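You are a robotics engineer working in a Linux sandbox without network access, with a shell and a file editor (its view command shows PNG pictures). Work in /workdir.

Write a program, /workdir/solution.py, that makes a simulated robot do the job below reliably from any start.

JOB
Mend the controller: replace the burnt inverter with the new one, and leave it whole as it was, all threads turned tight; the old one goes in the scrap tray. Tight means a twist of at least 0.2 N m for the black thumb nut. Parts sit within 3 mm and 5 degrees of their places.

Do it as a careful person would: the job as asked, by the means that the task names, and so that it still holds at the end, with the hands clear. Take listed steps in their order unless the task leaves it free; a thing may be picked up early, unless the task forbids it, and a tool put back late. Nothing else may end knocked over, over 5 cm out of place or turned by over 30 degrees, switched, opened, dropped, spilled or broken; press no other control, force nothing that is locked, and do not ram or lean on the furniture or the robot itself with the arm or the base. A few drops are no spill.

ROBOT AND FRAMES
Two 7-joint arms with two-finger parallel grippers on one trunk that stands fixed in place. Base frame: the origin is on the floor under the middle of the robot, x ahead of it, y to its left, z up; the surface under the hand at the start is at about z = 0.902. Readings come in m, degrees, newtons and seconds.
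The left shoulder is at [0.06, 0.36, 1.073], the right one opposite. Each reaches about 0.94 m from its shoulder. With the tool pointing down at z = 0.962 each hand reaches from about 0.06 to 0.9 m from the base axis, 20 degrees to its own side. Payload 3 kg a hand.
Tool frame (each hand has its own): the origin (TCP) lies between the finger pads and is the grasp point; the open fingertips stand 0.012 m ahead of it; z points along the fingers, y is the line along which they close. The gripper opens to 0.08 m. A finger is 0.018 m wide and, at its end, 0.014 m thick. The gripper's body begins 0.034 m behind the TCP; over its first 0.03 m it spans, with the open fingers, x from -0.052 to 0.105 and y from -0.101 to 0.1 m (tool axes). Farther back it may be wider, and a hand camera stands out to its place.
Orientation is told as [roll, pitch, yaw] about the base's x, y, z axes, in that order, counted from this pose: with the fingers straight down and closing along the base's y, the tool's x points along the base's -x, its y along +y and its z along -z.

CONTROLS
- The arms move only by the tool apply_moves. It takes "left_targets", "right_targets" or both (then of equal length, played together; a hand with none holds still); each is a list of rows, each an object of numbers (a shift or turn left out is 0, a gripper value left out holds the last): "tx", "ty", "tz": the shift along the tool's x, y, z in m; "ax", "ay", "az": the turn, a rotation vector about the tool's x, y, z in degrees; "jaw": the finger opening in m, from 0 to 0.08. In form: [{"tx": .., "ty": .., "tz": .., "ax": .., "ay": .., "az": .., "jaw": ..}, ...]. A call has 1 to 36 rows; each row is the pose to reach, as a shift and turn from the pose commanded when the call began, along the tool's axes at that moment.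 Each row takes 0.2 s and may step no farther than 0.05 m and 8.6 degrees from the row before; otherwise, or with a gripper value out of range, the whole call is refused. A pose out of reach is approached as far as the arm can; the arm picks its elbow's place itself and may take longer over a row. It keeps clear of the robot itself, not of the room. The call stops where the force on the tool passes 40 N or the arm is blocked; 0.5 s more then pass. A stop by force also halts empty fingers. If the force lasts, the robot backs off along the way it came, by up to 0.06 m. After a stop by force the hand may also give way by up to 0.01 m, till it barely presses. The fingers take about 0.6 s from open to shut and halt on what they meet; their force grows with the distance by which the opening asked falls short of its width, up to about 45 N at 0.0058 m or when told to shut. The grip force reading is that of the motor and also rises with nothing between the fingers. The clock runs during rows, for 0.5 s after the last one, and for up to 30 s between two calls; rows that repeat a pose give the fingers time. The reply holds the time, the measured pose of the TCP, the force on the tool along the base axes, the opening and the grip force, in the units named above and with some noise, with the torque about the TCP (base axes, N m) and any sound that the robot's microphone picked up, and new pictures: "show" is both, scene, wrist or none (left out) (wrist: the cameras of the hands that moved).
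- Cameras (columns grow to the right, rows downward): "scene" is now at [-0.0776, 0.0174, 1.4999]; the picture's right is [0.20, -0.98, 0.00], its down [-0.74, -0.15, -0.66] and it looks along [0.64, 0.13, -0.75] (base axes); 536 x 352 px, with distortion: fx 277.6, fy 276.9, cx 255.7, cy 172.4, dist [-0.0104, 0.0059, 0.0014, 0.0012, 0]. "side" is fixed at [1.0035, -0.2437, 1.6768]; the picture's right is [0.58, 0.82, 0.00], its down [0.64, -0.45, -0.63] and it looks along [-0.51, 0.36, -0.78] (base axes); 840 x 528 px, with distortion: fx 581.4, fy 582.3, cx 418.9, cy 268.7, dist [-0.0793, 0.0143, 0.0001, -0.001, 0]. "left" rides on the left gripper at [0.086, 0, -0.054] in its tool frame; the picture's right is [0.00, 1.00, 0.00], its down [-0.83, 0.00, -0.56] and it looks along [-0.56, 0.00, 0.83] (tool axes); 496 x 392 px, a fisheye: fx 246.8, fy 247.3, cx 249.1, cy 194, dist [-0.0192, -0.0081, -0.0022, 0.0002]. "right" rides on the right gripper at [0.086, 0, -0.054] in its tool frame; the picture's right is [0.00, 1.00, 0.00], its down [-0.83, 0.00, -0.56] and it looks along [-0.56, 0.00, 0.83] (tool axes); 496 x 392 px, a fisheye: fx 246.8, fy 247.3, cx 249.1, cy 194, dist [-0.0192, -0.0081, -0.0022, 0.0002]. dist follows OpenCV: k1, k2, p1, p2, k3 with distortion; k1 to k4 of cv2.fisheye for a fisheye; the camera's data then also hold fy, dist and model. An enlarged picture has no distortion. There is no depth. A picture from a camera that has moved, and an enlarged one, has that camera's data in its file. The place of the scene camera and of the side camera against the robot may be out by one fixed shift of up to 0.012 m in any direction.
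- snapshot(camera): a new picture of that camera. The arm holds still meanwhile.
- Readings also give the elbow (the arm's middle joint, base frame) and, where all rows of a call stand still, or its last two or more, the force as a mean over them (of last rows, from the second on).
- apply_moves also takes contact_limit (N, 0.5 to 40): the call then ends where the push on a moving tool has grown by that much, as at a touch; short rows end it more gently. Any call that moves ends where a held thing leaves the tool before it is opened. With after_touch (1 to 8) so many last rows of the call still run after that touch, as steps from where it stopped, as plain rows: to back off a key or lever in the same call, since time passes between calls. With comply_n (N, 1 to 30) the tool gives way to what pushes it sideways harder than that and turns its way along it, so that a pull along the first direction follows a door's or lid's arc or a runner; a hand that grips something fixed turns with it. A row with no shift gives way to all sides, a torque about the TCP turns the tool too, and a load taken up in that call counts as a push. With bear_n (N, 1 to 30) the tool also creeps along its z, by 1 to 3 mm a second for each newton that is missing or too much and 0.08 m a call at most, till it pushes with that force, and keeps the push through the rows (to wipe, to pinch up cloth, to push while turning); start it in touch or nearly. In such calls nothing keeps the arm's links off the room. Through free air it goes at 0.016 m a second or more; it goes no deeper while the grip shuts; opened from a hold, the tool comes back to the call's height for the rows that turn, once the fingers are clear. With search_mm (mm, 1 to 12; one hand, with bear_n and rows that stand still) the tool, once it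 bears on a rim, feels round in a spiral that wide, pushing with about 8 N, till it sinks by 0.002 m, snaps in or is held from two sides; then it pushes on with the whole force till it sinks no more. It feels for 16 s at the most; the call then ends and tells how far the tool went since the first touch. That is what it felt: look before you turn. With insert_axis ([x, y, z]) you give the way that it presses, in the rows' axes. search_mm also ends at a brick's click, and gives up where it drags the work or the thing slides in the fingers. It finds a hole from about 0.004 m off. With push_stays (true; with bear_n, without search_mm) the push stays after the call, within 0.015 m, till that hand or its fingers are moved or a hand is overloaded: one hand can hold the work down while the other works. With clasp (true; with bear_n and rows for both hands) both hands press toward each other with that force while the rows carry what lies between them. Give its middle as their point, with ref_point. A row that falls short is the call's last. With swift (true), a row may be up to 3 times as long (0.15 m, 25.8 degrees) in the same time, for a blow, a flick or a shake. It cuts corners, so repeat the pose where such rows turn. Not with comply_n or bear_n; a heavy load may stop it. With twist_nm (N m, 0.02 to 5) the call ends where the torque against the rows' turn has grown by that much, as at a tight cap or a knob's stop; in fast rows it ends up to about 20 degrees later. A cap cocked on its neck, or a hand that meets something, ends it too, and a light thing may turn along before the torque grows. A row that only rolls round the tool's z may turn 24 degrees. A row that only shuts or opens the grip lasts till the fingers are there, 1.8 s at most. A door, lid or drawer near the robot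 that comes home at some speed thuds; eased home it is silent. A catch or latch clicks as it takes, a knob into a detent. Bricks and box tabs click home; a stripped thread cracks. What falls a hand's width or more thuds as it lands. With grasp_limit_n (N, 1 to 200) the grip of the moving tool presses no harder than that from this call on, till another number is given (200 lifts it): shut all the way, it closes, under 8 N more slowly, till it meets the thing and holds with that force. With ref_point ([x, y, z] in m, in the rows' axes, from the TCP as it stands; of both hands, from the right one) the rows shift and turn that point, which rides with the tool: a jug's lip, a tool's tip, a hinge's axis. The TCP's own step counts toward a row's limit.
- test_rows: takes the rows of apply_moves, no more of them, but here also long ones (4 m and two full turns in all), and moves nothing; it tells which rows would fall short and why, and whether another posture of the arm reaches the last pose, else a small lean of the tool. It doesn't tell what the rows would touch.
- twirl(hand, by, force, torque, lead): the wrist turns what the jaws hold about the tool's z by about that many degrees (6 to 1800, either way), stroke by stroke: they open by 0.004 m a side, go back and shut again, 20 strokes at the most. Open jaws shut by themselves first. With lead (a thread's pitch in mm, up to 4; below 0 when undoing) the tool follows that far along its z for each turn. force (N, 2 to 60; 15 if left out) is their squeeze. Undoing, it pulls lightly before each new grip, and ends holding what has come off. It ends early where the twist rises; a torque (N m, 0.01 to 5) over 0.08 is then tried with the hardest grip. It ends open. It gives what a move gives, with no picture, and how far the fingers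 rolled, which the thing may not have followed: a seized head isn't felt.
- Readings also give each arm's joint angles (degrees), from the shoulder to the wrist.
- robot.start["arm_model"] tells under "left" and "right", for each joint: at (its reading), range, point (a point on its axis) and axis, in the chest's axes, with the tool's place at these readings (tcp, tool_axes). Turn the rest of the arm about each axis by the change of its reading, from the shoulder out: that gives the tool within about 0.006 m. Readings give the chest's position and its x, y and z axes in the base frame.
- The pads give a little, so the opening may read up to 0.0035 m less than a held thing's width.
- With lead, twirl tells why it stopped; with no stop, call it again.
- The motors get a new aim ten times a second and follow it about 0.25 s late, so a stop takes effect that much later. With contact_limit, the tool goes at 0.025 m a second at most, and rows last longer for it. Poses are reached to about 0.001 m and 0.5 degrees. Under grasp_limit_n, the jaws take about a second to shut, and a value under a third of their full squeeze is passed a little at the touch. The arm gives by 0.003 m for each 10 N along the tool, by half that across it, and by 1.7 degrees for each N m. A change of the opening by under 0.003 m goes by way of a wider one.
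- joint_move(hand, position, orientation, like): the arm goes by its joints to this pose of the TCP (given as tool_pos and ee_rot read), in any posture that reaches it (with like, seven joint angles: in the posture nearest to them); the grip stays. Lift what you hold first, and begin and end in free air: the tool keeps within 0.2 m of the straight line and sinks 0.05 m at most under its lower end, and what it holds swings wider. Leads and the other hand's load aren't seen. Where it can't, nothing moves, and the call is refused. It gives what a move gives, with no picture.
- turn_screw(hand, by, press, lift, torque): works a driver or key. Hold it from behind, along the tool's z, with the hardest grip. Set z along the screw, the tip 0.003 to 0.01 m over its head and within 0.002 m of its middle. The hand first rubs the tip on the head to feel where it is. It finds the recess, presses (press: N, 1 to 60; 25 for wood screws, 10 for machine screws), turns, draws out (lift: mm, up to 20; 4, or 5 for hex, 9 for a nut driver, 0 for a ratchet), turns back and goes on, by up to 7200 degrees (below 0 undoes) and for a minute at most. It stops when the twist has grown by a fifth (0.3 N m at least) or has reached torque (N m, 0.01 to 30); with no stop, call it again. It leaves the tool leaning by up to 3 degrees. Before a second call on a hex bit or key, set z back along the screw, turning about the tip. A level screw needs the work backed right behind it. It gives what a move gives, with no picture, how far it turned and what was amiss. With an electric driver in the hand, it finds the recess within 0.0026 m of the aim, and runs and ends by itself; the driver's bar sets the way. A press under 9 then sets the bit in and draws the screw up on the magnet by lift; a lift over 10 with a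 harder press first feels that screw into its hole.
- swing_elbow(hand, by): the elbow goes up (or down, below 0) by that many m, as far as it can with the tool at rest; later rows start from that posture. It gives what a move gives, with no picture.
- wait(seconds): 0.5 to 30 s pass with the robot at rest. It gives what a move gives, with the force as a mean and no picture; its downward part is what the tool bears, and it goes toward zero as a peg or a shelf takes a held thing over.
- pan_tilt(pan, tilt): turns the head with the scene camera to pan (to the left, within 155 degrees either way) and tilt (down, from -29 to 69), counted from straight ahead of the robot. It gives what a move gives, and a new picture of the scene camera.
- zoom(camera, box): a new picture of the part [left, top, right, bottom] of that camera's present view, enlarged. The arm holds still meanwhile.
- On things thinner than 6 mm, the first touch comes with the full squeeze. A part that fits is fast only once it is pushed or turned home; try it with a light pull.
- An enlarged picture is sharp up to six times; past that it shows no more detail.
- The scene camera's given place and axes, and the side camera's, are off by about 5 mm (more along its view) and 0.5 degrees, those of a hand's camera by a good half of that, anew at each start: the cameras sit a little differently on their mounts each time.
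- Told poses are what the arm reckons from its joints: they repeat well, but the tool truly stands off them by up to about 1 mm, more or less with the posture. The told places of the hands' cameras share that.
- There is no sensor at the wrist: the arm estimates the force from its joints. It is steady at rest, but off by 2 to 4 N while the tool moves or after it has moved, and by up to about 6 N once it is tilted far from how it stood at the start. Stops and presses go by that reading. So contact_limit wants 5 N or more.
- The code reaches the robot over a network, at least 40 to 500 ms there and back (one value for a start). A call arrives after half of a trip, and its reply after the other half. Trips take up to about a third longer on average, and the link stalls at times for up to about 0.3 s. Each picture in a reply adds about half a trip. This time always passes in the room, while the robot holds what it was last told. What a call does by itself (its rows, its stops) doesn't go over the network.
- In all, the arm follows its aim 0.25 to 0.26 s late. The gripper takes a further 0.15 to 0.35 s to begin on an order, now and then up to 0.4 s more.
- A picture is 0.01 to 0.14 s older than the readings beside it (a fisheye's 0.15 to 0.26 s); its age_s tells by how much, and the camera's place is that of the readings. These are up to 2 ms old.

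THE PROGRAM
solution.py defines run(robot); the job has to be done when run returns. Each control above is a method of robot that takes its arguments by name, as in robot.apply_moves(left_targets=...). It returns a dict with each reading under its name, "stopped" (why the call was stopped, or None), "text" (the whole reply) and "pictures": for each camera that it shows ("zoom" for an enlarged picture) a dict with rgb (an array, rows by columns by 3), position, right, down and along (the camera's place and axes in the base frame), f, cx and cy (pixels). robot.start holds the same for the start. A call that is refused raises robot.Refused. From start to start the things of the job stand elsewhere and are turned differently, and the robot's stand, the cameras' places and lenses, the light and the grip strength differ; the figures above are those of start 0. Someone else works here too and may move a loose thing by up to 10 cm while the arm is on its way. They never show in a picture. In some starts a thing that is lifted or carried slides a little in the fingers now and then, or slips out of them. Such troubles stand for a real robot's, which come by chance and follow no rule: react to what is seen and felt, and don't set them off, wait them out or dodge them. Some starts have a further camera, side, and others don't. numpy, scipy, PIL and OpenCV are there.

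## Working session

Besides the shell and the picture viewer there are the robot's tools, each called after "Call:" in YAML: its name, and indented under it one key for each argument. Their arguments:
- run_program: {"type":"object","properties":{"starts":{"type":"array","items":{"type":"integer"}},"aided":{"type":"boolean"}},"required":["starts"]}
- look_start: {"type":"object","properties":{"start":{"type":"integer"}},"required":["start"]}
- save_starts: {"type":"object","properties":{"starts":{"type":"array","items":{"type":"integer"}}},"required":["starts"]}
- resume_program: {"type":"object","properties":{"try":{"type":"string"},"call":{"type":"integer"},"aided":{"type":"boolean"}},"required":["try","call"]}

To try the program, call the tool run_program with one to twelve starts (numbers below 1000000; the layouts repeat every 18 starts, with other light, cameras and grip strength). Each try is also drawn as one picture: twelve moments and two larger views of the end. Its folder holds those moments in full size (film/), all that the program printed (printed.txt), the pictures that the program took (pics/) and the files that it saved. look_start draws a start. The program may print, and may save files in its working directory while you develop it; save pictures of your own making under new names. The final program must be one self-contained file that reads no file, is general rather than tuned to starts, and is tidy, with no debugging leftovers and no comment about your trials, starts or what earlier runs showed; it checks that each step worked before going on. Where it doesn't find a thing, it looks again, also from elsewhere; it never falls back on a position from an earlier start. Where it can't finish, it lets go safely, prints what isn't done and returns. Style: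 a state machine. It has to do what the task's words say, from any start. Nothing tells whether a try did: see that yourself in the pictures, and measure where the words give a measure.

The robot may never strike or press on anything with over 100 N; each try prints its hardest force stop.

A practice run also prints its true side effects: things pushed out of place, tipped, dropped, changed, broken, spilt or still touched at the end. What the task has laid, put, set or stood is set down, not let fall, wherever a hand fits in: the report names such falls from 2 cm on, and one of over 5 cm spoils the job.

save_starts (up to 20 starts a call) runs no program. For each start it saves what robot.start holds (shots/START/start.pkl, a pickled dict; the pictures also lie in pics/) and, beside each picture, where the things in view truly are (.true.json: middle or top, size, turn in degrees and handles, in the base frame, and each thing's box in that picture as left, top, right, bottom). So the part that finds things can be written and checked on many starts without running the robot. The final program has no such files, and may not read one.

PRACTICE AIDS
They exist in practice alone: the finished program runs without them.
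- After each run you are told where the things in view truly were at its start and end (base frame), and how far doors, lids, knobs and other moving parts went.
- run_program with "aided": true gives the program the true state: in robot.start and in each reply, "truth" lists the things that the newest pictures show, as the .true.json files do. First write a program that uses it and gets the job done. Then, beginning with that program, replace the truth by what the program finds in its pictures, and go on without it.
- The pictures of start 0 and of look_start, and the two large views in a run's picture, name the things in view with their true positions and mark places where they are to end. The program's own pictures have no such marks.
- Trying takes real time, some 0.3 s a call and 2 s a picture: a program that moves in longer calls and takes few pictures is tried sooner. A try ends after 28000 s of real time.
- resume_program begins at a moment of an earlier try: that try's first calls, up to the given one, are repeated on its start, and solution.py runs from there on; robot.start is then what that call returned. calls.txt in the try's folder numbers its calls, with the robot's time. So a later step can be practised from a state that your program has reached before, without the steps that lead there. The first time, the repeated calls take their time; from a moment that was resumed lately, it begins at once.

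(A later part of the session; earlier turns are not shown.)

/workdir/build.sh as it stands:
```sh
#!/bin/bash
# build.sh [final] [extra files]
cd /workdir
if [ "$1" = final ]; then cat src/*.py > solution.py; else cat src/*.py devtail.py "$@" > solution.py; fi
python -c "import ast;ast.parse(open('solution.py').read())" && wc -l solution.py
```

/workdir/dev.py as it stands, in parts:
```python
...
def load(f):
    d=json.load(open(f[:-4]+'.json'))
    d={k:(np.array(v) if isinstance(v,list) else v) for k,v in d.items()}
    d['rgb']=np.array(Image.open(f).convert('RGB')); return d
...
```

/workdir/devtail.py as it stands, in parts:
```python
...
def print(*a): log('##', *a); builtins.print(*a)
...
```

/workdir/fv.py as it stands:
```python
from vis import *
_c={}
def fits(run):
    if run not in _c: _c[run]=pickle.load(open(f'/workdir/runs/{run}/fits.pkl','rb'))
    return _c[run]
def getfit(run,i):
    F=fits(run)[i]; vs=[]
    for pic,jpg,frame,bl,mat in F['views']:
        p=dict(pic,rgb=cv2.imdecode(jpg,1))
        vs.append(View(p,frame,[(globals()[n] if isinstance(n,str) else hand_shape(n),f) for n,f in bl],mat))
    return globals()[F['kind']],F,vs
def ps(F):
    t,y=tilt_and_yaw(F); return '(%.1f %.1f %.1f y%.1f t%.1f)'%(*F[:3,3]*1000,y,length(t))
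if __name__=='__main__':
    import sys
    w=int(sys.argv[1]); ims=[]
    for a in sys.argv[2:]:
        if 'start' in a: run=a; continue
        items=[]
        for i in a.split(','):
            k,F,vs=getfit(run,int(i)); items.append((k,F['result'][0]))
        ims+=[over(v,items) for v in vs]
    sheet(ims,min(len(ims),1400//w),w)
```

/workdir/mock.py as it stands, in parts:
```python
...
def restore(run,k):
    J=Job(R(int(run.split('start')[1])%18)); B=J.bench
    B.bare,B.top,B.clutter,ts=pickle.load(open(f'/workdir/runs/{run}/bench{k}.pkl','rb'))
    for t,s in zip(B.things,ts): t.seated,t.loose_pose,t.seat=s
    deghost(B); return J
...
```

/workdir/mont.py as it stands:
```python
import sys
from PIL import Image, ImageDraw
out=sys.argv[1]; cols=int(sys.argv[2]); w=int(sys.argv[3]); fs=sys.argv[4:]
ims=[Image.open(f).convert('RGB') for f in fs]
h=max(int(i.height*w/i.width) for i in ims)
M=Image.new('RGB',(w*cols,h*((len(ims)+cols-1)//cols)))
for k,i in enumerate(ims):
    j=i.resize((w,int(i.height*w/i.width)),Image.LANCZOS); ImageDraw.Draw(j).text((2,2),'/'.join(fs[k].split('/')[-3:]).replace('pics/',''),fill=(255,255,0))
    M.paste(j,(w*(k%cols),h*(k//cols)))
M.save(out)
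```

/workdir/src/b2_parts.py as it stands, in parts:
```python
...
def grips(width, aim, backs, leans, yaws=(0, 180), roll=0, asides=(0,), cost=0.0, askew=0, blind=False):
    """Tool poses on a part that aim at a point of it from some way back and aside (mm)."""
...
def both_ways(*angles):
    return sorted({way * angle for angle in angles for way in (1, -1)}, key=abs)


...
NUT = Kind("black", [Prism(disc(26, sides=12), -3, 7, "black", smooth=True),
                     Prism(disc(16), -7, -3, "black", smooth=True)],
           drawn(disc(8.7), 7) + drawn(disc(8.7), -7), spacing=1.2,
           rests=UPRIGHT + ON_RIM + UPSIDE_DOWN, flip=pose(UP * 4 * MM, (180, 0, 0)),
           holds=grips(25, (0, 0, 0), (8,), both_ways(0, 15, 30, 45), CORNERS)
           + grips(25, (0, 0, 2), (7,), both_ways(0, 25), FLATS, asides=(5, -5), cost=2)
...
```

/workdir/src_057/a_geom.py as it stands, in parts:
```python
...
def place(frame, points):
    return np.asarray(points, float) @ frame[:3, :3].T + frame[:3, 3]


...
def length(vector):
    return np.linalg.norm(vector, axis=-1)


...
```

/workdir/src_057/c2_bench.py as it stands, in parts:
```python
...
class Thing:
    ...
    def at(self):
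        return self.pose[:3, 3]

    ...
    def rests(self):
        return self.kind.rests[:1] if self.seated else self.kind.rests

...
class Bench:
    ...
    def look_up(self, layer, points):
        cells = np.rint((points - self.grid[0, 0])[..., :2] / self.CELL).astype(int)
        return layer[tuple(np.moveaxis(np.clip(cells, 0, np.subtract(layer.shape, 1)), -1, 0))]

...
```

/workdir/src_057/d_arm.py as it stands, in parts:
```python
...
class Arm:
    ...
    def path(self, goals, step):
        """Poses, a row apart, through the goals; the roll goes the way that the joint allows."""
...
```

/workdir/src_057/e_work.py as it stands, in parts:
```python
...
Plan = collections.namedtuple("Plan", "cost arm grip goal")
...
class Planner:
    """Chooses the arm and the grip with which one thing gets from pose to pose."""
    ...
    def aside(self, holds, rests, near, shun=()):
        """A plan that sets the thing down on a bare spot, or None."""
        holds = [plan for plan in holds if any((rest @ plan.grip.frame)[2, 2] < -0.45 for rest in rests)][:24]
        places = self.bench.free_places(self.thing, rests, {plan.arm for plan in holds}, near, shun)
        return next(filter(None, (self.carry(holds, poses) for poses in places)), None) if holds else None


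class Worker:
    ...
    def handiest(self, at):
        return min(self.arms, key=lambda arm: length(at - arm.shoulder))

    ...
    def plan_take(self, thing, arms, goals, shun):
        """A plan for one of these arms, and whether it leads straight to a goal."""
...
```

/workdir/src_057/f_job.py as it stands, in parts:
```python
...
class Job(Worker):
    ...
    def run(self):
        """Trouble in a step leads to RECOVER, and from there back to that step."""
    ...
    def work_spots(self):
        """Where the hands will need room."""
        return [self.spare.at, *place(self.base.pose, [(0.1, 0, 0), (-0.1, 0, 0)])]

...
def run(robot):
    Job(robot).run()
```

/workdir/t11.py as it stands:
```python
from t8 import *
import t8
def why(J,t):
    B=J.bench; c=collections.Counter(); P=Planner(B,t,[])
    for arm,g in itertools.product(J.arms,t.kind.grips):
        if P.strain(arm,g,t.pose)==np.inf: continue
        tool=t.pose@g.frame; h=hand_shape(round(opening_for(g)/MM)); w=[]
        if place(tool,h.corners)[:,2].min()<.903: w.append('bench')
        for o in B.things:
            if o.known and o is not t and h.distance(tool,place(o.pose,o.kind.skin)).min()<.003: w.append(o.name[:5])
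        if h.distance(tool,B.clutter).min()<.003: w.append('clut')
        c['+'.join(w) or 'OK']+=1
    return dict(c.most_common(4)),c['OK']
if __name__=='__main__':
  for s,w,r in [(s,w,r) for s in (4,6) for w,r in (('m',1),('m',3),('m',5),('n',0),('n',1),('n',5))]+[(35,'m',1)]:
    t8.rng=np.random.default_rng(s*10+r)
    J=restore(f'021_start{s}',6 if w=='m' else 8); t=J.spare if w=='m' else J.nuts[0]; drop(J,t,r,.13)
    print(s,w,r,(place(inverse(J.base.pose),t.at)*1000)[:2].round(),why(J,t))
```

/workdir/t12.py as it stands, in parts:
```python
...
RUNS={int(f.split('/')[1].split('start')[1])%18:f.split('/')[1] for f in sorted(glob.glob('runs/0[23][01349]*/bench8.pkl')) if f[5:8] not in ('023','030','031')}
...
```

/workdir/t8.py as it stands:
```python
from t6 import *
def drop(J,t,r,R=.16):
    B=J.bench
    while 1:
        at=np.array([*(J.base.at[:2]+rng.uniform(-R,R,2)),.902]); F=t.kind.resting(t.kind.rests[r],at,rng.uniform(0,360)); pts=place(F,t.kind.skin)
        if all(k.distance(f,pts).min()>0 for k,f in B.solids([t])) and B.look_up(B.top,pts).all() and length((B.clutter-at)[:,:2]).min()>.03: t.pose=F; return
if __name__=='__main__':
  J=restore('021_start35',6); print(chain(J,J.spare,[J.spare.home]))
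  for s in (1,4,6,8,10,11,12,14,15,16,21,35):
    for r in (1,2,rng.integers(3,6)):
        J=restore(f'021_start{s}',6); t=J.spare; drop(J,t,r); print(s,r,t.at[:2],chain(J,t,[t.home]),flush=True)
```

View /workdir/m339.png

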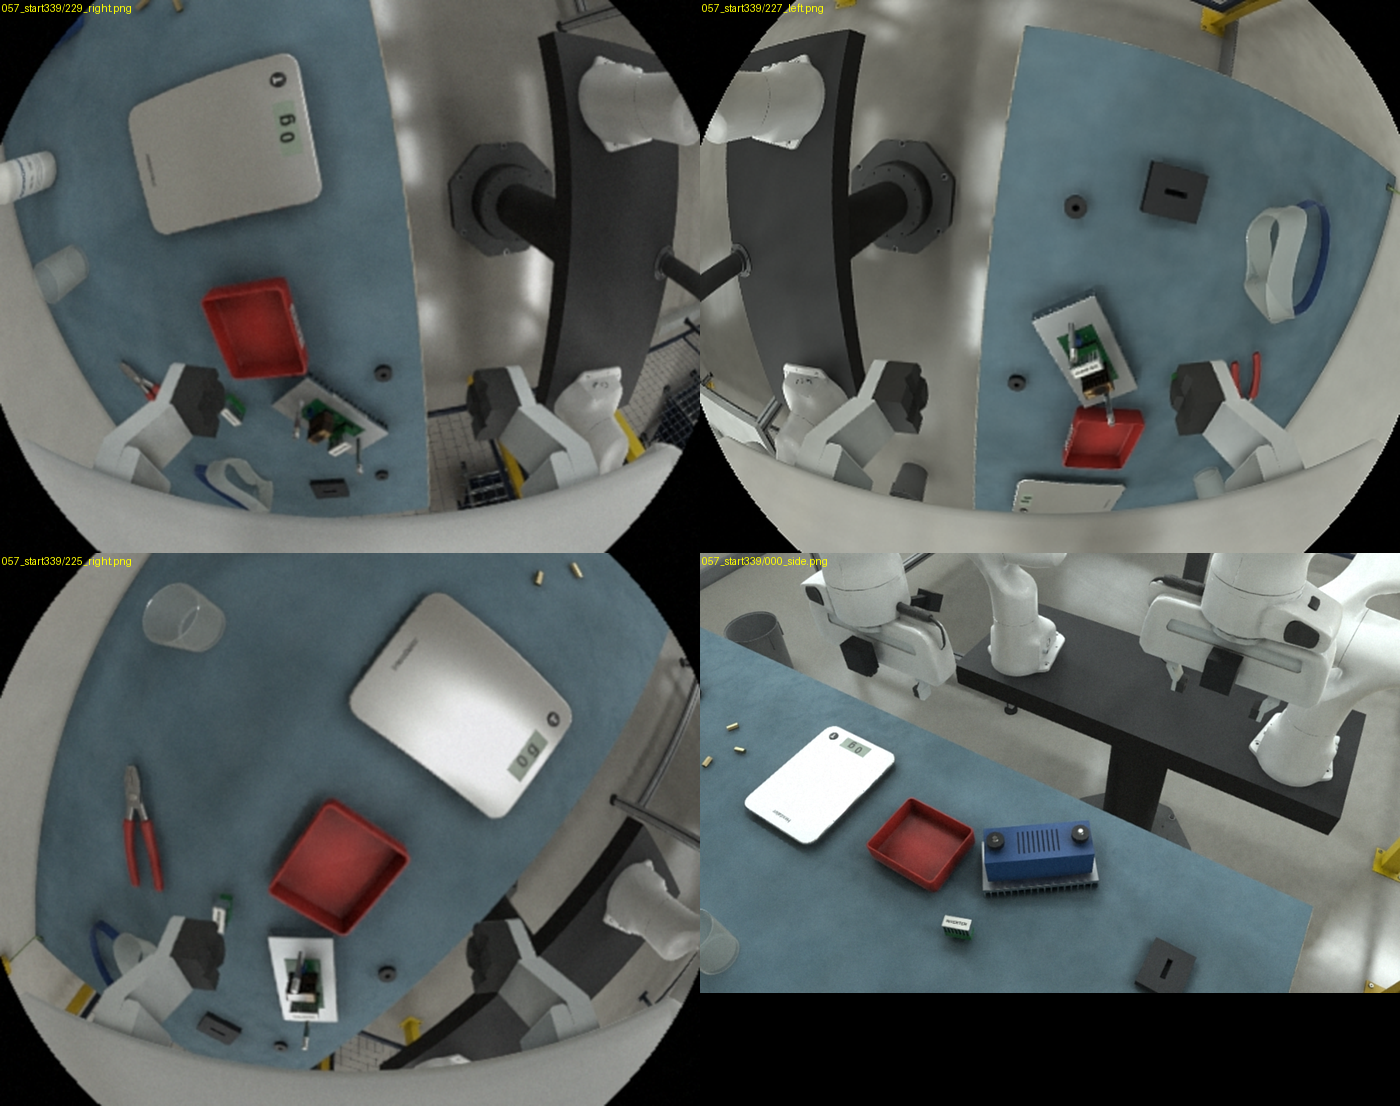

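```bash
cd /workdir && export OMP_NUM_THREADS=1 && cat t19.py | head -60 && cat devtail.py && cat t18.py | head -40
```

```text
from t12 import *
import sys
def loadall(f):
    o=[]; h=open(f,'rb')
    while True:
        try: o.append(pickle.load(h))
        except EOFError: return o
def rest(run,k,i):
    J=restore(run,k); B=J.bench; B.bare,B.top,B.clutter,ts=loadall(f'runs/{run}/bench{k}.pkl')[i]
    for t,s in zip(B.things,ts): t.seated,t.loose_pose,t.seat=s
    return J
if __name__=='__main__':
  ims=[]
  for i in range(4):
    J=rest('033_start121',6,i); print(ps(J.spare.pose),why(J,J.spare)); ims.append(chartim(J.bench))
  cv2.imwrite('v/m.png',np.hstack(ims[:2])[...,::-1])


# ======== dev only
import builtins, pickle, time, traceback
_f = open('log.txt', 'w'); _J = {}; _FITS = []
np.set_printoptions(precision=2, suppress=True, linewidth=200)
def log(*a): builtins.print('%6.1f' % _J['link'].readings['time_s'] if 'link' in _J else '', *a, file=_f, flush=True)
def print(*a): log('##', *a); builtins.print(*a)
def _ps(F):
    if F is None: return 'None'
    t, y = tilt_and_yaw(F); return '(%.1f %.1f %.1f y%.1f t%.1f)' % (*F[:3, 3] * 1000, y, length(t))
def _ts(F): return _ps(F @ FINGERS_DOWN)
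_KN = {id(v): k for k, v in list(globals().items()) if isinstance(v, Kind)}
_TN = dict(NUT='black thumb nut', COVER='blue controller cover', MODULE='inverter', BURNT='burnt inverter', TRAY='scrap tray', HOLDER='spares holder', BASE='motor controller base')
def _truth(kind, F):
    ts = [t for t in _J['link'].readings.get('truth') or [] if t['name'] == _TN.get(_KN[id(kind)])]
    if not ts or F is None: return ''
    c = F[:3, 3] + (UP * .048 if kind is BASE else 0); t = min(ts, key=lambda t: length(c - t['centre']))
    return 'err %s yaw %s tilt %s' % ((c - t['centre']) * 1000, t['yaw'], t['tilt'])
def _wrap(cls, name, after):
    f = getattr(cls, name) if cls else globals()[name]
    def g(*a, **k):
        r = f(*a, **k); after(r, *a, **k); return r
    if cls: setattr(cls, name, g)
    else: globals()[name] = g
_wrap(Link, '__init__', lambda r, s, robot: _J.update(link=s))
def _call(r, s, c, **k):
    for l in r['text'].splitlines():
        if l.startswith('heard') or 'short' in l: log('   >>', l[:160])
    if c == 'swing_elbow': log('  elbow', k['hand'], r[k['hand'] + '_elbow'], r[k['hand'] + '_joint angles'])
    if r.get('stopped'): log('   stop:', r['stopped'][:90])
_wrap(Link, 'call', _call)
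def _vi(r, s, picture, *a, **k): s.pic = {k: v for k, v in picture.items() if k != 'rgb'}
_wrap(View, '__init__', _vi)
def _bf(r, kind, guesses, views, spread):
    vs = []
    for v in views:
        if not hasattr(v, 'jpg'): v.jpg = cv2.imencode('.jpg', np.uint8(v.rgb), [cv2.IMWRITE_JPEG_QUALITY, 97, cv2.IMWRITE_JPEG_SAMPLING_FACTOR, cv2.IMWRITE_JPEG_SAMPLING_FACTOR_444])[1]
        vs.append((v.pic, v.jpg, v.frame, [(_KN.get(id(s)) or round(2 * abs(s.prisms[7].corners[:, 1]).min() * 1000), f) for s, f in v.blockers], v.mat))
    log('   fit#%d' % len(_FITS), _KN[id(kind)], 'n%d v%d' % (len(guesses), len(views)), _ps(r[0]), 'like %.2f' % r[1], _truth(kind, r[0]) if r[0][2, 3] > .5 else '')
    _FITS.append(dict(kind=_KN[id(kind)], guesses=guesses, views=vs, spread=spread, result=r, truth=_J['link'].readings.get('truth')))
_wrap(None, 'best_fit', _bf)
def _st(a): return '%s %s q%s w%.1f F%s' % (a.name[0], _ts(a.pose), a.read('joint angles').round().astype(int), a.width * 1000, a.read('wrist_force'))
for _n in ('travel', 'lower', 'seize', 'let_go', 'press'): _wrap(Arm, _n, lambda r, a, *x, _n=_n, **k: log(' ', _n, _st(a)))
_wrap(Arm, 'settle', lambda r, a, g, *x: log('  settle', (a.pose - g)[:3, 3] * 1000, '%.1f' % angle_between(a.pose, g)))
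_wrap(Arm, 'move', lambda r, a, *g, **k: k.get('touch') and k['touch'] != 7 and log('  touch', r, _st(a), 'dz %.1f' % ((a.pose - g[-1])[2, 3] * 1000)))
_wrap(Arm, 'calibrate', lambda r, a: log('  calib', a.name, '%.2f' % a.mount_match, (a.mount - a.lens.frame)[:3, 3] * 1000))
_wrap(Arm, 'measure_load', lambda r, a, *x: log('  load', r, a.load_pose[:3, 3] * 1000, _ps(a.pose @ a.load_pose), _truth(a.load.kind, a.pose @ a.load_pose)))
_wrap(Job, 'comes_free', lambda r, j, a, *x: log('  free', r))
_wrap(Arm, 'lift_elbow', lambda r, a: a.link.readings['text'].startswith('x') and log(''))
def _pl(r, a, rows, **k):
    if len(rows) == 1 and abs(rows[0]['az']) > 1:
        ts = [t for t in a.link.readings.get('truth') or [] if t['name'] == 'black thumb nut']; b = [t['yaw'] for t in a.link.readings.get('truth') or [] if 'cover' in t['name']]
        _J.setdefault('T', []).append('%.1f/%d/%.2f/%s/%s' % (a.width * 1000, a.read('wrist_force')[2], a.read('moment')[2], ts and int(min(ts, key=lambda t: length(a.pose[:3, 3] - t['centre']))['yaw']), b and int(b[0])))
_wrap(Arm, 'play', _pl)
_wrap(Job, 'tighten', lambda r, j, a, *x: log('  tighten', r, len(_J['T']), 'T%.2f' % np.mean([float(t.split('/')[2]) for t in _J['T'][:8]]), *_J.pop('T')[-9 if r else -2:]))
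_wrap(Job, 'stroke', lambda r, j, a, *x: log('  stroke', _st(a)))
_wrap(None, 'likeness', lambda r, k, f, m, v: m == 1 and log('  scorch %.2f' % r))
_wrap(None, 'reads_same_way', lambda r, *a: log('  label same', r))
def run(robot):
    t = time.process_time(); job = Job(robot)
    for k, (f, nx) in list(job.machine.items()):
        def g(k=k, f=f): pickle.dump((job.bench.bare, job.bench.top, job.bench.clutter, [(t.seated, t.loose_pose, t.seat) for t in job.bench.things]), open('bench%d.pkl' % list(State).index(k), 'ab')); log('STATE', k.value, 'cpu %.0f' % (time.process_time() - t)); f()
        job.machine[k] = (g, nx)
    try:
        if 'prepare' in globals(): prepare(job)
        job.run()
    except Exception: print(traceback.format_exc()[-900:])
    log('END cpu %.0f' % (time.process_time() - t))
    pickle.dump(_FITS, open('fits.pkl', 'wb'))
from t12 import *
import sys
cv2.setNumThreads(1)
def setup(a):
    L,w,seed=a; rng=np.random.default_rng(L*100+seed)
    J=restore(RUNS[L],dict(m=6,c=7,n=8)[w]); t=dict(m=J.spare,c=J.cover,n=J.nuts[seed%2])[w]; B=J.bench; ob=B.obstacles([t])
    for _ in range(500):
        F=level(t.at+level((0,0,0),rng.uniform(0,360))[:3,0]*rng.uniform(.04,.1),rng.uniform(-30,30))@shifted(t.pose,-t.at)
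        if t.kind.clears(F,ob,.012) and B.look_up(B.top,place(F,t.kind.corners)).all(): t.pose=F; break
    return J,t
def one(a):
    J,t=setup(a)
    g=(lambda:[t.home]) if a[1]!='n' else lambda:[t.home@level((0,0,0),y) for y in CORNERS]
    return '%s %s %s %s'%(a,(t.at[:2]*1000).round(),(place(inverse(J.base.pose),t.at)*1000)[:2].round(),chain2(J,t,g))
if __name__=='__main__':
  with Pool(2) as p:
    for l in p.imap(one,eval(sys.argv[1])): print(l,flush=True)
```

```bash
cd /workdir && for s in 338 340; do echo == $s; cat runs/057_start$s/printed.txt; wc -l runs/057_start$s/calls.txt; done; grep -l "met something" runs/*/printed.txt | while read f; do echo $f; grep "met something" $f | sort | uniq -c; done; echo; grep -h "slipped" runs/0{29,33,34,37,45,50,57}_*/printed.txt | sort | uniq -c; ls -d runs/0{29,33,34,37,45,50,57}_* | wc -l
```

```text
== 338
put the cover on: the left hand met something on its way down
The controller is mended.
592 runs/057_start338/calls.txt
== 340
put the cover on: the left hand met something on its way down
The controller is mended.
596 runs/057_start340/calls.txt
runs/022_start18/printed.txt
      1 do the nuts up tight: the right hand met something on its way down
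runs/022_start20/printed.txt
      1 put the cover on: the left hand met something on its way down
      1 put the cover on: the right hand met something on its way down
runs/022_start34/printed.txt
      4 plug the new inverter in: the left hand met something on its way down
runs/024_start36/printed.txt
      1 put the cover on: the right hand met something on its way down
runs/024_start53/printed.txt
      1 put the burnt inverter in the scrap tray: the right hand met something on its way down
runs/029_start110/printed.txt
      3 plug the new inverter in: the right hand met something on its way down
runs/050_start326/printed.txt
      5 plug the new inverter in: the left hand met something on its way down
runs/052_start326/printed.txt
      2 plug the new inverter in: the left hand met something on its way down
runs/055_start326/printed.txt
      1 plug the new inverter in: the left hand met something on its way down
runs/057_start338/printed.txt
      1 put the cover on: the left hand met something on its way down
runs/057_start340/printed.txt
      1 put the cover on: the left hand met something on its way down

      3 do the nuts up tight: the thumb nut slipped out of the fingers
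      2 plug the new inverter in: the cover slipped out of the fingers
      2 plug the new inverter in: the new inverter slipped out of the fingers
      3 put the cover on: the cover slipped out of the fingers
      5 take the cover off: the cover slipped out of the fingers
      7 take the nuts off: the thumb nut slipped out of the fingers
68
```

```bash
cd /workdir && for s in 338 340; do python3 - $s <<'E'
import json,glob,os,sys,subprocess
s=sys.argv[1]
fs=sorted(glob.glob(f'runs/057_start{s}/pics/*.png'))
idx=[i for i,f in enumerate(fs) if ('left' in f or 'right' in f) and int(os.path.basename(f)[:3])>30]
print([os.path.basename(fs[i]) for i in idx])
i=idx[0]
sel=fs[i-4:i+8]
for f in sel:
    d=json.load(open(f[:-4]+'.json')); print(os.path.basename(f),d['position'],d['along'])
subprocess.run(['python3','mont.py',f'm{s}.png','4','380',*sel])
E
done
```

```text
['307_left.png', '310_right.png', '312_left.png', '314_right.png']
290_zoom.png [0.7521, 0.0916, 1.1033] [-0.1129, -0.499, -0.8592]
292_zoom.png [0.7521, 0.162, 1.0835] [-0.1124, -0.499, -0.8593]
294_zoom.png [0.6285, 0.146, 1.0973] [0.0031, -0.5616, -0.8274]
296_zoom.png [0.6292, 0.2169, 1.0778] [0.0034, -0.5612, -0.8277]
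307_left.png [0.799, 0.2673, 1.2786] [-0.1846, -0.2727, -0.9443]
310_right.png [0.7989, -0.267, 1.2765] [-0.185, 0.2681, -0.9454]
312_left.png [0.5466, 0.334, 1.2918] [0.0725, -0.3987, -0.9142]
314_right.png [0.5471, -0.3357, 1.2902] [0.0677, 0.4112, -0.909]
317_zoom.png [0.6219, 0.1444, 1.1987] [0.2791, -0.484, -0.8294]
319_zoom.png [0.5856, 0.2052, 1.1793] [0.2818, -0.4853, -0.8277]
321_zoom.png [0.6963, 0.1767, 1.1697] [0.3812, -0.6544, -0.653]
323_zoom.png [0.6608, 0.2365, 1.1494] [0.3815, -0.6543, -0.6529]
['317_left.png', '320_right.png', '322_left.png', '324_right.png']
300_zoom.png [0.6356, 0.1326, 1.1012] [-0.1816, -0.4979, -0.848]
302_zoom.png [0.6711, 0.1935, 1.0818] [-0.1814, -0.4981, -0.848]
304_zoom.png [0.593, 0.379, 1.0981] [0.569, 0.0014, -0.8224]
306_zoom.png [0.5223, 0.3787, 1.0777] [0.5626, -0.0003, -0.8267]
317_left.png [0.7999, 0.2676, 1.2764] [-0.1893, -0.2704, -0.9439]
320_right.png [0.7986, -0.267, 1.2765] [-0.1868, 0.2735, -0.9435]
322_left.png [0.5468, 0.3343, 1.2913] [0.0718, -0.3997, -0.9138]
324_right.png [0.5461, -0.3341, 1.2909] [0.0683, 0.404, -0.9122]
327_zoom.png [0.5946, 0.388, 1.199] [0.49, -0.2802, -0.8254]
330_zoom.png [0.5347, 0.4229, 1.1806] [0.4837, -0.2807, -0.829]
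332_zoom.png [0.641, 0.1485, 1.1993] [0.2872, -0.4824, -0.8276]
334_zoom.png [0.6065, 0.2097, 1.1812] [0.2793, -0.483, -0.8299]
```

View /workdir/m338.png

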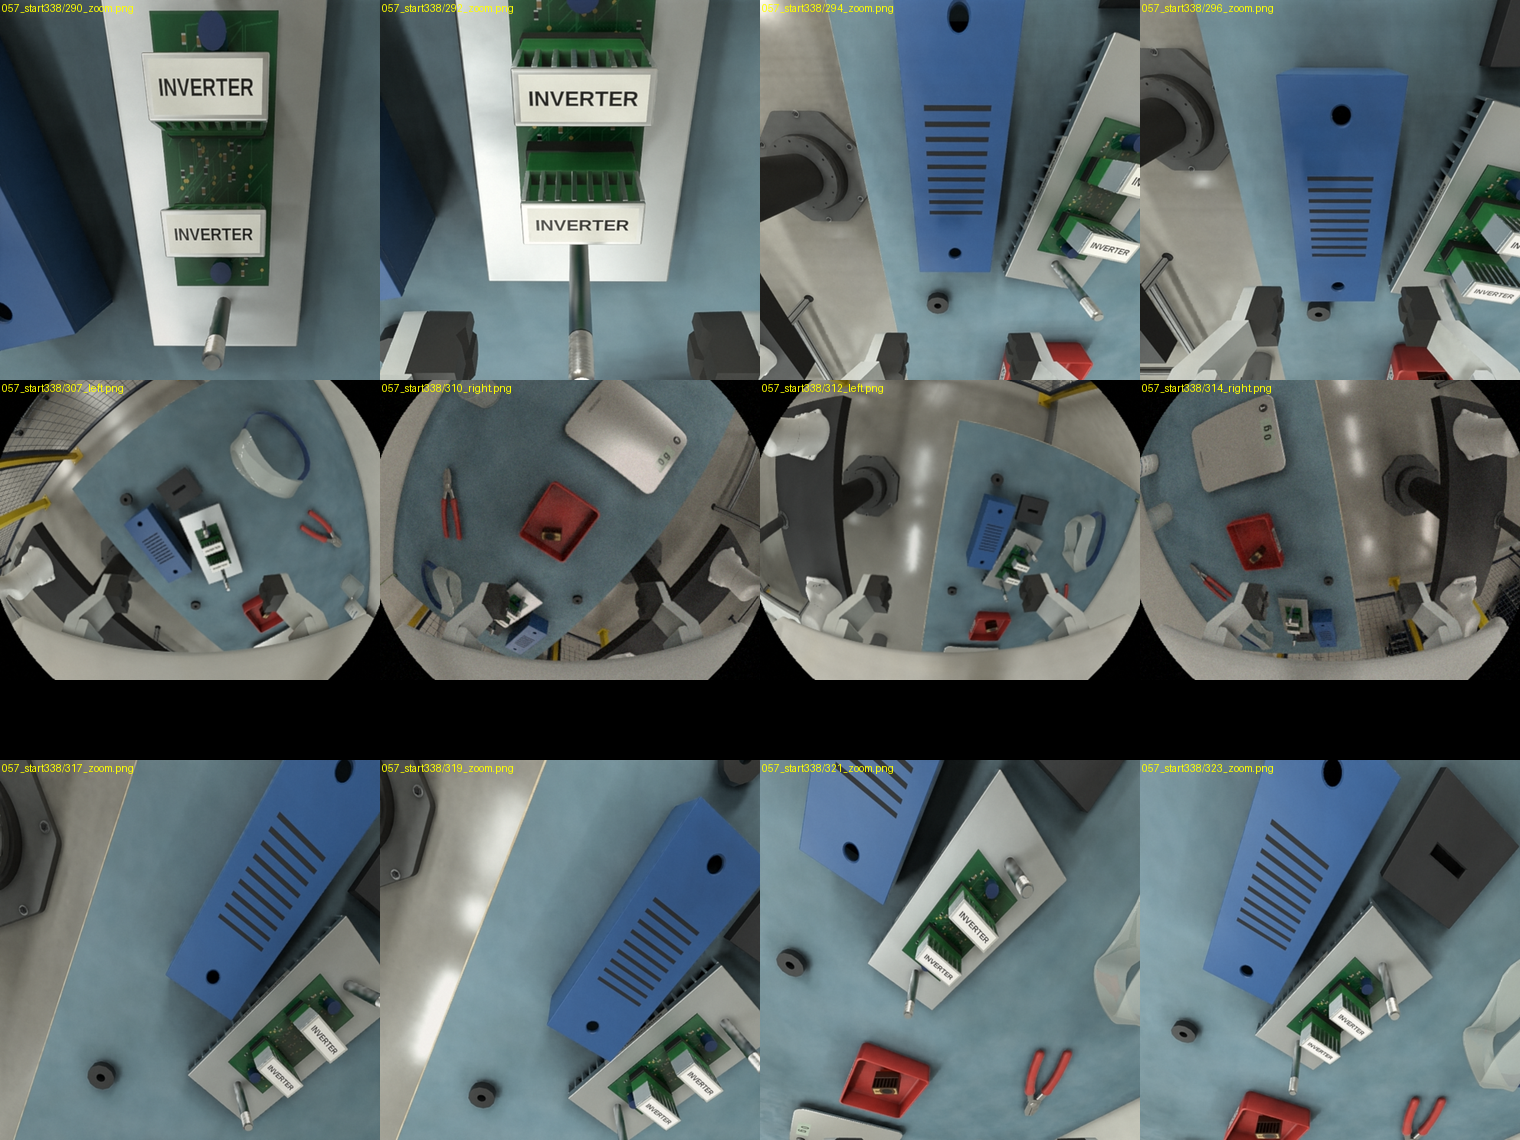

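View /workdir/m340.png

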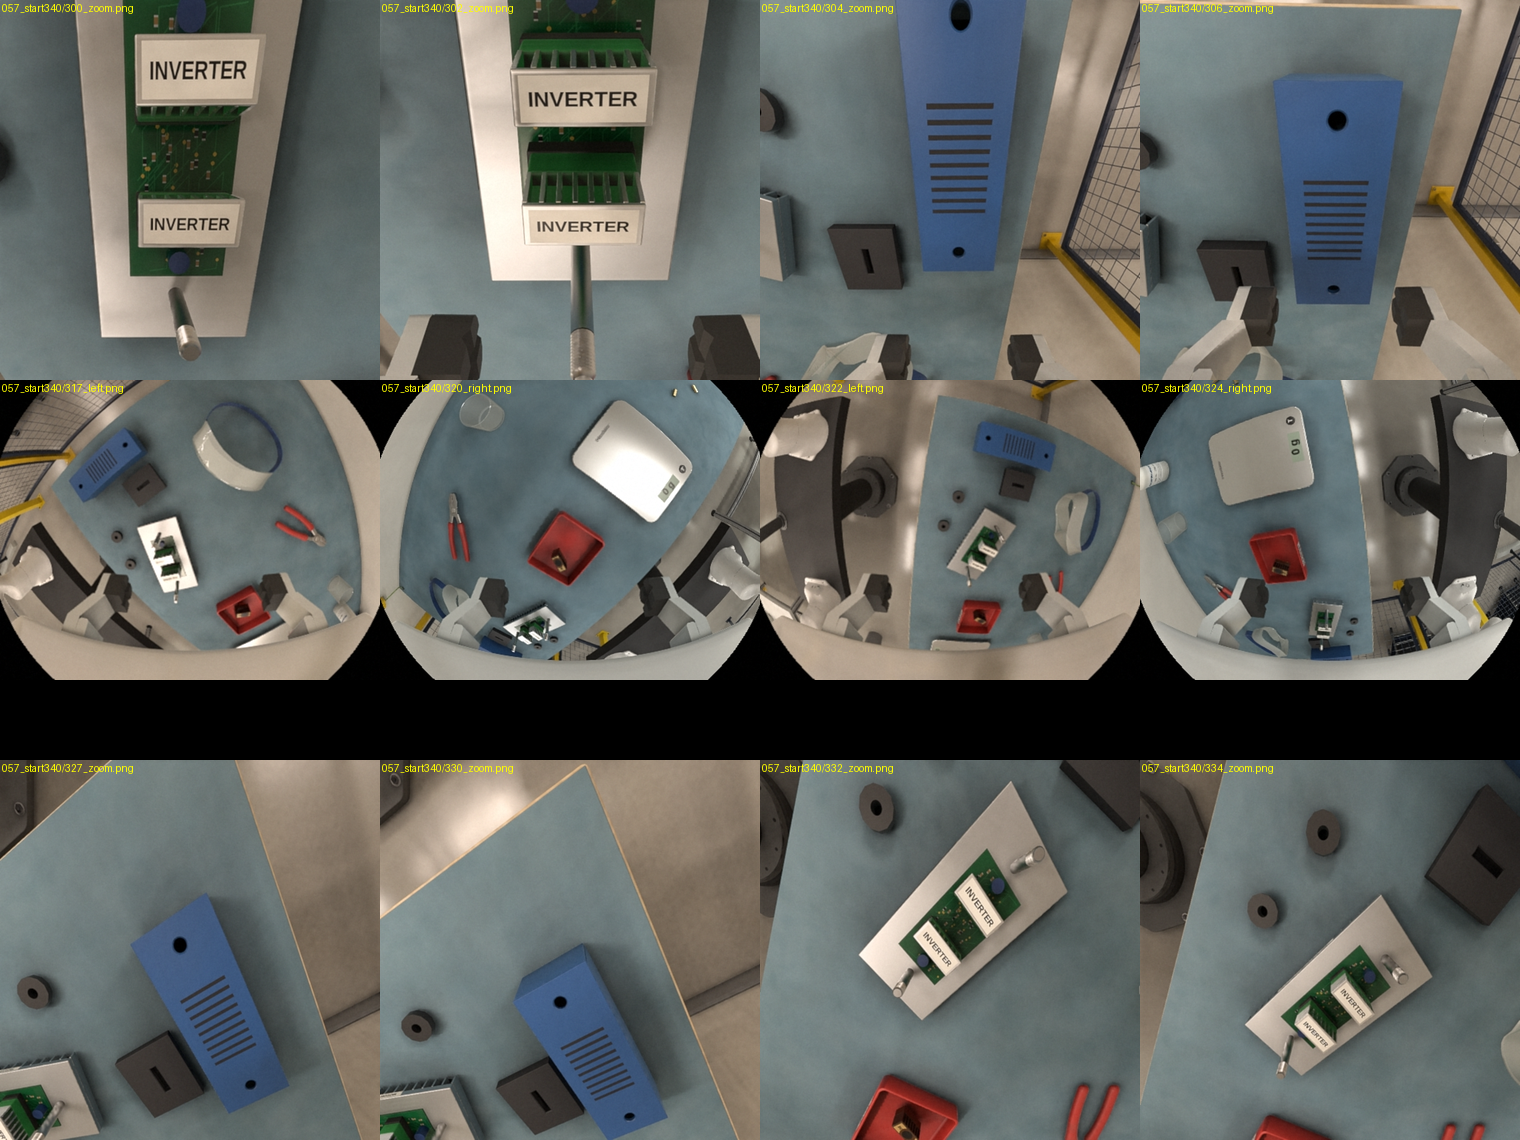

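```bash
cd /workdir && export OMP_NUM_THREADS=1 && cat t12.py | head -70; head -30 t10.py; head -20 t9.py
```

```text
from t11 import *
from multiprocessing import Pool
def chain2(J,t,goals):
    out=[]; t0=time.time()
    def sh(goal): out.append('shift%s'%((goal-J.base.pose)[:2,3]*1000).round()); J.base.pose=goal
    J.shift_controller=sh
    def rl(c,goals=(),shun=()):
        p,_=J.plan_take(c,J.arms,goals,shun); out.append('cover%s'%((p.goal-c.pose)[:2,3]*1000).round()); c.pose=p.goal
    J.relocate=rl
    for k in range(14):
        p,d=J.plan_take(t,J.arms,goals(),())
        if not p:
            n=len(out); J.make_room(t)
            if len(out)==n: out.append('-')
            continue
        L=lambda F:np.degrees(np.arccos(-(F@p.grip.frame)[2,2]))
        out.append('%s w%.0f %.0f>%.0f t%.0f'%(p.arm.name[0],p.grip.width*1000,L(t.pose),L(p.goal),np.degrees(np.arccos(np.clip(p.goal[2,2],-1,1)))))
        if d: break
        t.pose=p.goal@inverse(p.grip.askew)
    else: out.append('FAIL')
    return ' | '.join(out)+'  %.0fs'%(time.time()-t0)
def one(r):
    J=restore(r,6); o=[]
    for f in (np.eye(4),HALF_TURN):
        J=restore(r,6); J.spare.pose=J.spare.pose@f; o.append(chain2(J,J.spare,lambda:[J.spare.home]))
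    return '%2d %s'%(int(r.split('start')[1])%18,'  //  '.join(o))
RUNS={int(f.split('/')[1].split('start')[1])%18:f.split('/')[1] for f in sorted(glob.glob('runs/0[23][01349]*/bench8.pkl')) if f[5:8] not in ('023','030','031')}
if __name__=='__main__':
  with Pool(2) as p:
    for l in p.imap(one,[RUNS[k] for k in sorted(RUNS)]): print(l,flush=True)
from t12 import *
cv2.setNumThreads(1)
import t8
def one(a):
    s,w,r=a; t8.rng=np.random.default_rng(s*10+r)
    J=restore(f'021_start{s}',6 if w=='m' else 8); t=J.spare if w=='m' else J.nuts[0]; drop(J,t,r,.13)
    g=(lambda:[t.home]) if w=='m' else lambda:[t.home@level((0,0,0),y) for y in CORNERS]
    return '%s %s %s'%(a,(place(inverse(J.base.pose),t.at)*1000)[:2].round(),chain2(J,t,g))
jobs=[(s,w,r) for s in (4,6,8,10) for w,r in (('n',1),('n',5))]
with Pool(2) as p:
    for l in p.imap(one,jobs): print(l,flush=True)
from mock import *
import time,sys
from multiprocessing import Pool
cv2.setNumThreads(1)
J=Job(R(0)); nut=J.nuts[0]; nut.seated=False
def one(a):
    run,i,t=a
    k,F,vs=getfit(run,i); spot=np.array([*t['centre'][:2],.902])+[.004,-.003,0]; out=[]; t0=time.time()
    for rest in NUT.rests:
        fr,al=J.fit(nut,[nut.resting(rest,spot,y) for y in range(0,180,20)],vs,8); out.append('%.2f/%3d/%+.0f'%(al,length(tilt_and_yaw(fr)[0]),(fr[2,3]-t['centre'][2])*1000))
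    return '%s %3d true %3d: '%(run[-7:],i,t['tilt'])+' '.join(out)+' %.0fs'%(time.time()-t0)
jobs=[];seen=set()
for r in sorted(glob.glob('runs/022_*')):
    r=r[5:]
    for i,F in enumerate(fits(r)):
        ts=[t for t in F['truth'] or [] if t['name']=='black thumb nut']
        if F['kind']=='NUT' and len(F['views'])==2 and ts and length(F['views'][0][2][:3,3]-F['views'][1][2][:3,3])<.1:
            t=min(ts,key=lambda t:length(F['guesses'][0][:3,3]-t['centre'])); key=(r,tuple(t['centre']))
            if length(F['guesses'][0][:3,3]-t['centre'])<.012 and t['centre'][2]<.93 and key not in seen: seen.add(key); jobs.append((r,i,t))
import os; print(len(jobs),os.cpu_count())
```

```bash
cd /workdir && export OMP_NUM_THREADS=1 && grep -n "solution" mock.py t11.py t8.py | head; grep -n -A12 "def chartim" *.py | head -30; ./build.sh && cat > t41.py <<'E'
from t19 import *
cv2.setNumThreads(1)
def one(r):
    J=restore(r,2); B=J.bench
    inl=ndimage.distance_transform_edt(np.pad(B.top,1))[1:-1,1:-1]*B.CELL
    p,d=J.plan_take(J.cover,J.arms,(),J.work_spots())
    sh=J.work_spots()+list(place(p.goal, [(x, 0, 0) for x in both_ways(0, 0.055)]))
    o=[]
    for n in J.nuts:
        a=J.handiest(n.at); q=Planner(J.bench,n,[]).aside([Plan(0,a,NUT.grips[0],n.pose)],NUT.rests[:1],n.at+.15*(a.shoulder-n.at),sh); n.seated=False; n.pose=q.goal
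    p2,d=J.plan_take(J.cover,J.arms,(),J.work_spots()); c0=J.cover.at; J.cover.seated=False; J.cover.pose=p2.goal
    for t in (J.cover,*J.nuts): o.append('%s in %3.0f reach %3.0f'%((t.at[:2]*1000).round(),B.look_up(inl,t.at)*1000,1000*min(length((t.at-a.shoulder)[:2]) for a in J.arms)))
    im=np.zeros(B.top.shape+(3,),np.uint8); im[B.top]=(120,120,120); im[B.bare]=(70,110,130)
    im=cv2.resize(im,None,fx=2,fy=2,interpolation=cv2.INTER_NEAREST)
    for t in B.things:
        if t.known:
            q=(place(t.pose,t.kind.corners)-B.grid[0,0])[:,1::-1]/B.CELL*2
            cv2.fillConvexPoly(im,cv2.convexHull(np.int32(q)),dict(blue=(0,0,255),red=(255,0,0),green=(0,200,0),black=(0,0,0),brown=(150,80,0))[t.kind.colour])
    im=np.ascontiguousarray(im[::-1,::-1][10:270]); cv2.putText(im,str(int(r.split('start')[1])%18),(5,20),0,.7,(255,255,0),2)
    return '%2d way %3.0f %s'%(int(r.split('start')[1])%18,1000*length((c0-J.cover.at)[:2]),' // '.join(o)),im
if __name__=='__main__':
  ims=[]
  with Pool(2) as p:
    for l,im in p.imap(one,[RUNS[k] for k in sorted(RUNS)]): print(l,flush=True); ims.append(im)
  cv2.imwrite('v/m.png',np.vstack([np.hstack(ims[i:i+3]) for i in range(0,18,3)])[...,::-1])
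E
time python3 t41.py
```

```text
mock.py:16:def chartim(B):
mock.py-17-    H=np.zeros(B.top.shape); np.maximum.at(H.ravel(),B.look_up(np.arange(H.size).reshape(H.shape),B.clutter),B.clutter[:,2]-.902)
mock.py-18-    return cv2.resize(np.uint8(np.dstack([np.where(H>0,60+H*2200,0),B.bare*120,B.top*80+(B.relief()[...,2]-.902)*1700]))[::-1,::-1],None,fx=2,fy=2,interpolation=0)
mock.py-19-def deghost(B):
mock.py-20-    V=np.zeros((9,*B.top.shape),bool); c=np.rint((B.clutter-B.grid[0,0])[:,:2]/B.CELL).astype(int); z=np.rint((B.clutter[:,2]-.907)/.01).astype(int).clip(0,8)
mock.py-21-    V[z,c[:,0],c[:,1]]=1; L,n=ndimage.label(V,np.ones((3,3,3))); keep=np.isin(L,L[:2])&V
mock.py-22-    B.clutter=B.clutter[keep[z,c[:,0],c[:,1]]]
1919 solution.py
 0 way 281 [ 610. -230.] in 110 reach 565 // [590. 260.] in  90 reach 540 // [ 580. -310.] in  80 reach 523
 1 way 252 [590. 240.] in  90 reach 543 // [600.  80.] in 100 reach 608 // [ 590. -190.] in  90 reach 556
 2 way 267 [ 590. -260.] in  90 reach 539 // [590. 200.] in  91 reach 553 // [ 560. -100.] in  65 reach 563
 3 way 276 [ 590. -250.] in  95 reach 541 // [590. 210.] in  95 reach 551 // [ 560. -100.] in  65 reach 564
 4 way 131 [590.   0.] in  90 reach 641 // [640. 270.] in  75 reach 587 // [ 590. -160.] in  90 reach 566
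 5 way 298 [ 630. -190.] in 130 reach 595 // [590. 270.] in  93 reach 538 // [580.  30.] in  85 reach 616
 6 way 263 [590. 290.] in  90 reach 535 // [590. 130.] in  95 reach 578 // [590. -90.] in  95 reach 595
 7 way 138 [620.  10.] in  75 reach 661 // [650. 170.] in 105 reach 620 // [ 650. -150.] in 104 reach 626
 8 way 312 [ 620. -260.] in 120 reach 569 // [590. -20.] in  95 reach 630 // [560.  30.] in  65 reach 599
 9 way 267 [ 640. -360.] in  90 reach 580 // [ 640. -150.] in  93 reach 617 // [ 640. -220.] in  90 reach 597
10 way 269 [600. 340.] in 103 reach 540 // [560. 200.] in  65 reach 525 // [540. 140.] in  45 reach 528
11 way 239 [ 590. -230.] in  90 reach 546 // [590. 250.] in  92 reach 541 // [580. -70.] in  85 reach 595
12 way 275 [ 610. -230.] in 110 reach 565 // [590. 210.] in  95 reach 551 // [560. -80.] in  65 reach 573
13 way 229 [ 690. -210.] in  90 reach 648 // [690. 200.] in  90 reach 650 // [650. -60.] in  50 reach 662
14 way 112 [630. 130.] in  80 reach 615 // [650. 290.] in 100 reach 594 // [610. -20.] in  60 reach 647
15 way 226 [ 590. -160.] in  90 reach 566 // [590. 250.] in  90 reach 541 // [690. 170.] in 190 reach 658
16 way 282 [ 590. -140.] in  95 reach 574 // [580. 240.] in  85 reach 534 // [560. 170.] in  65 reach 535
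17 way 207 [ 590. -190.] in  90 reach 557 // [570. 280.] in  70 reach 516 // [570. -40.] in  70 reach 602
real	0m2.212s
user	0m3.344s
sys	0m0.231s
```

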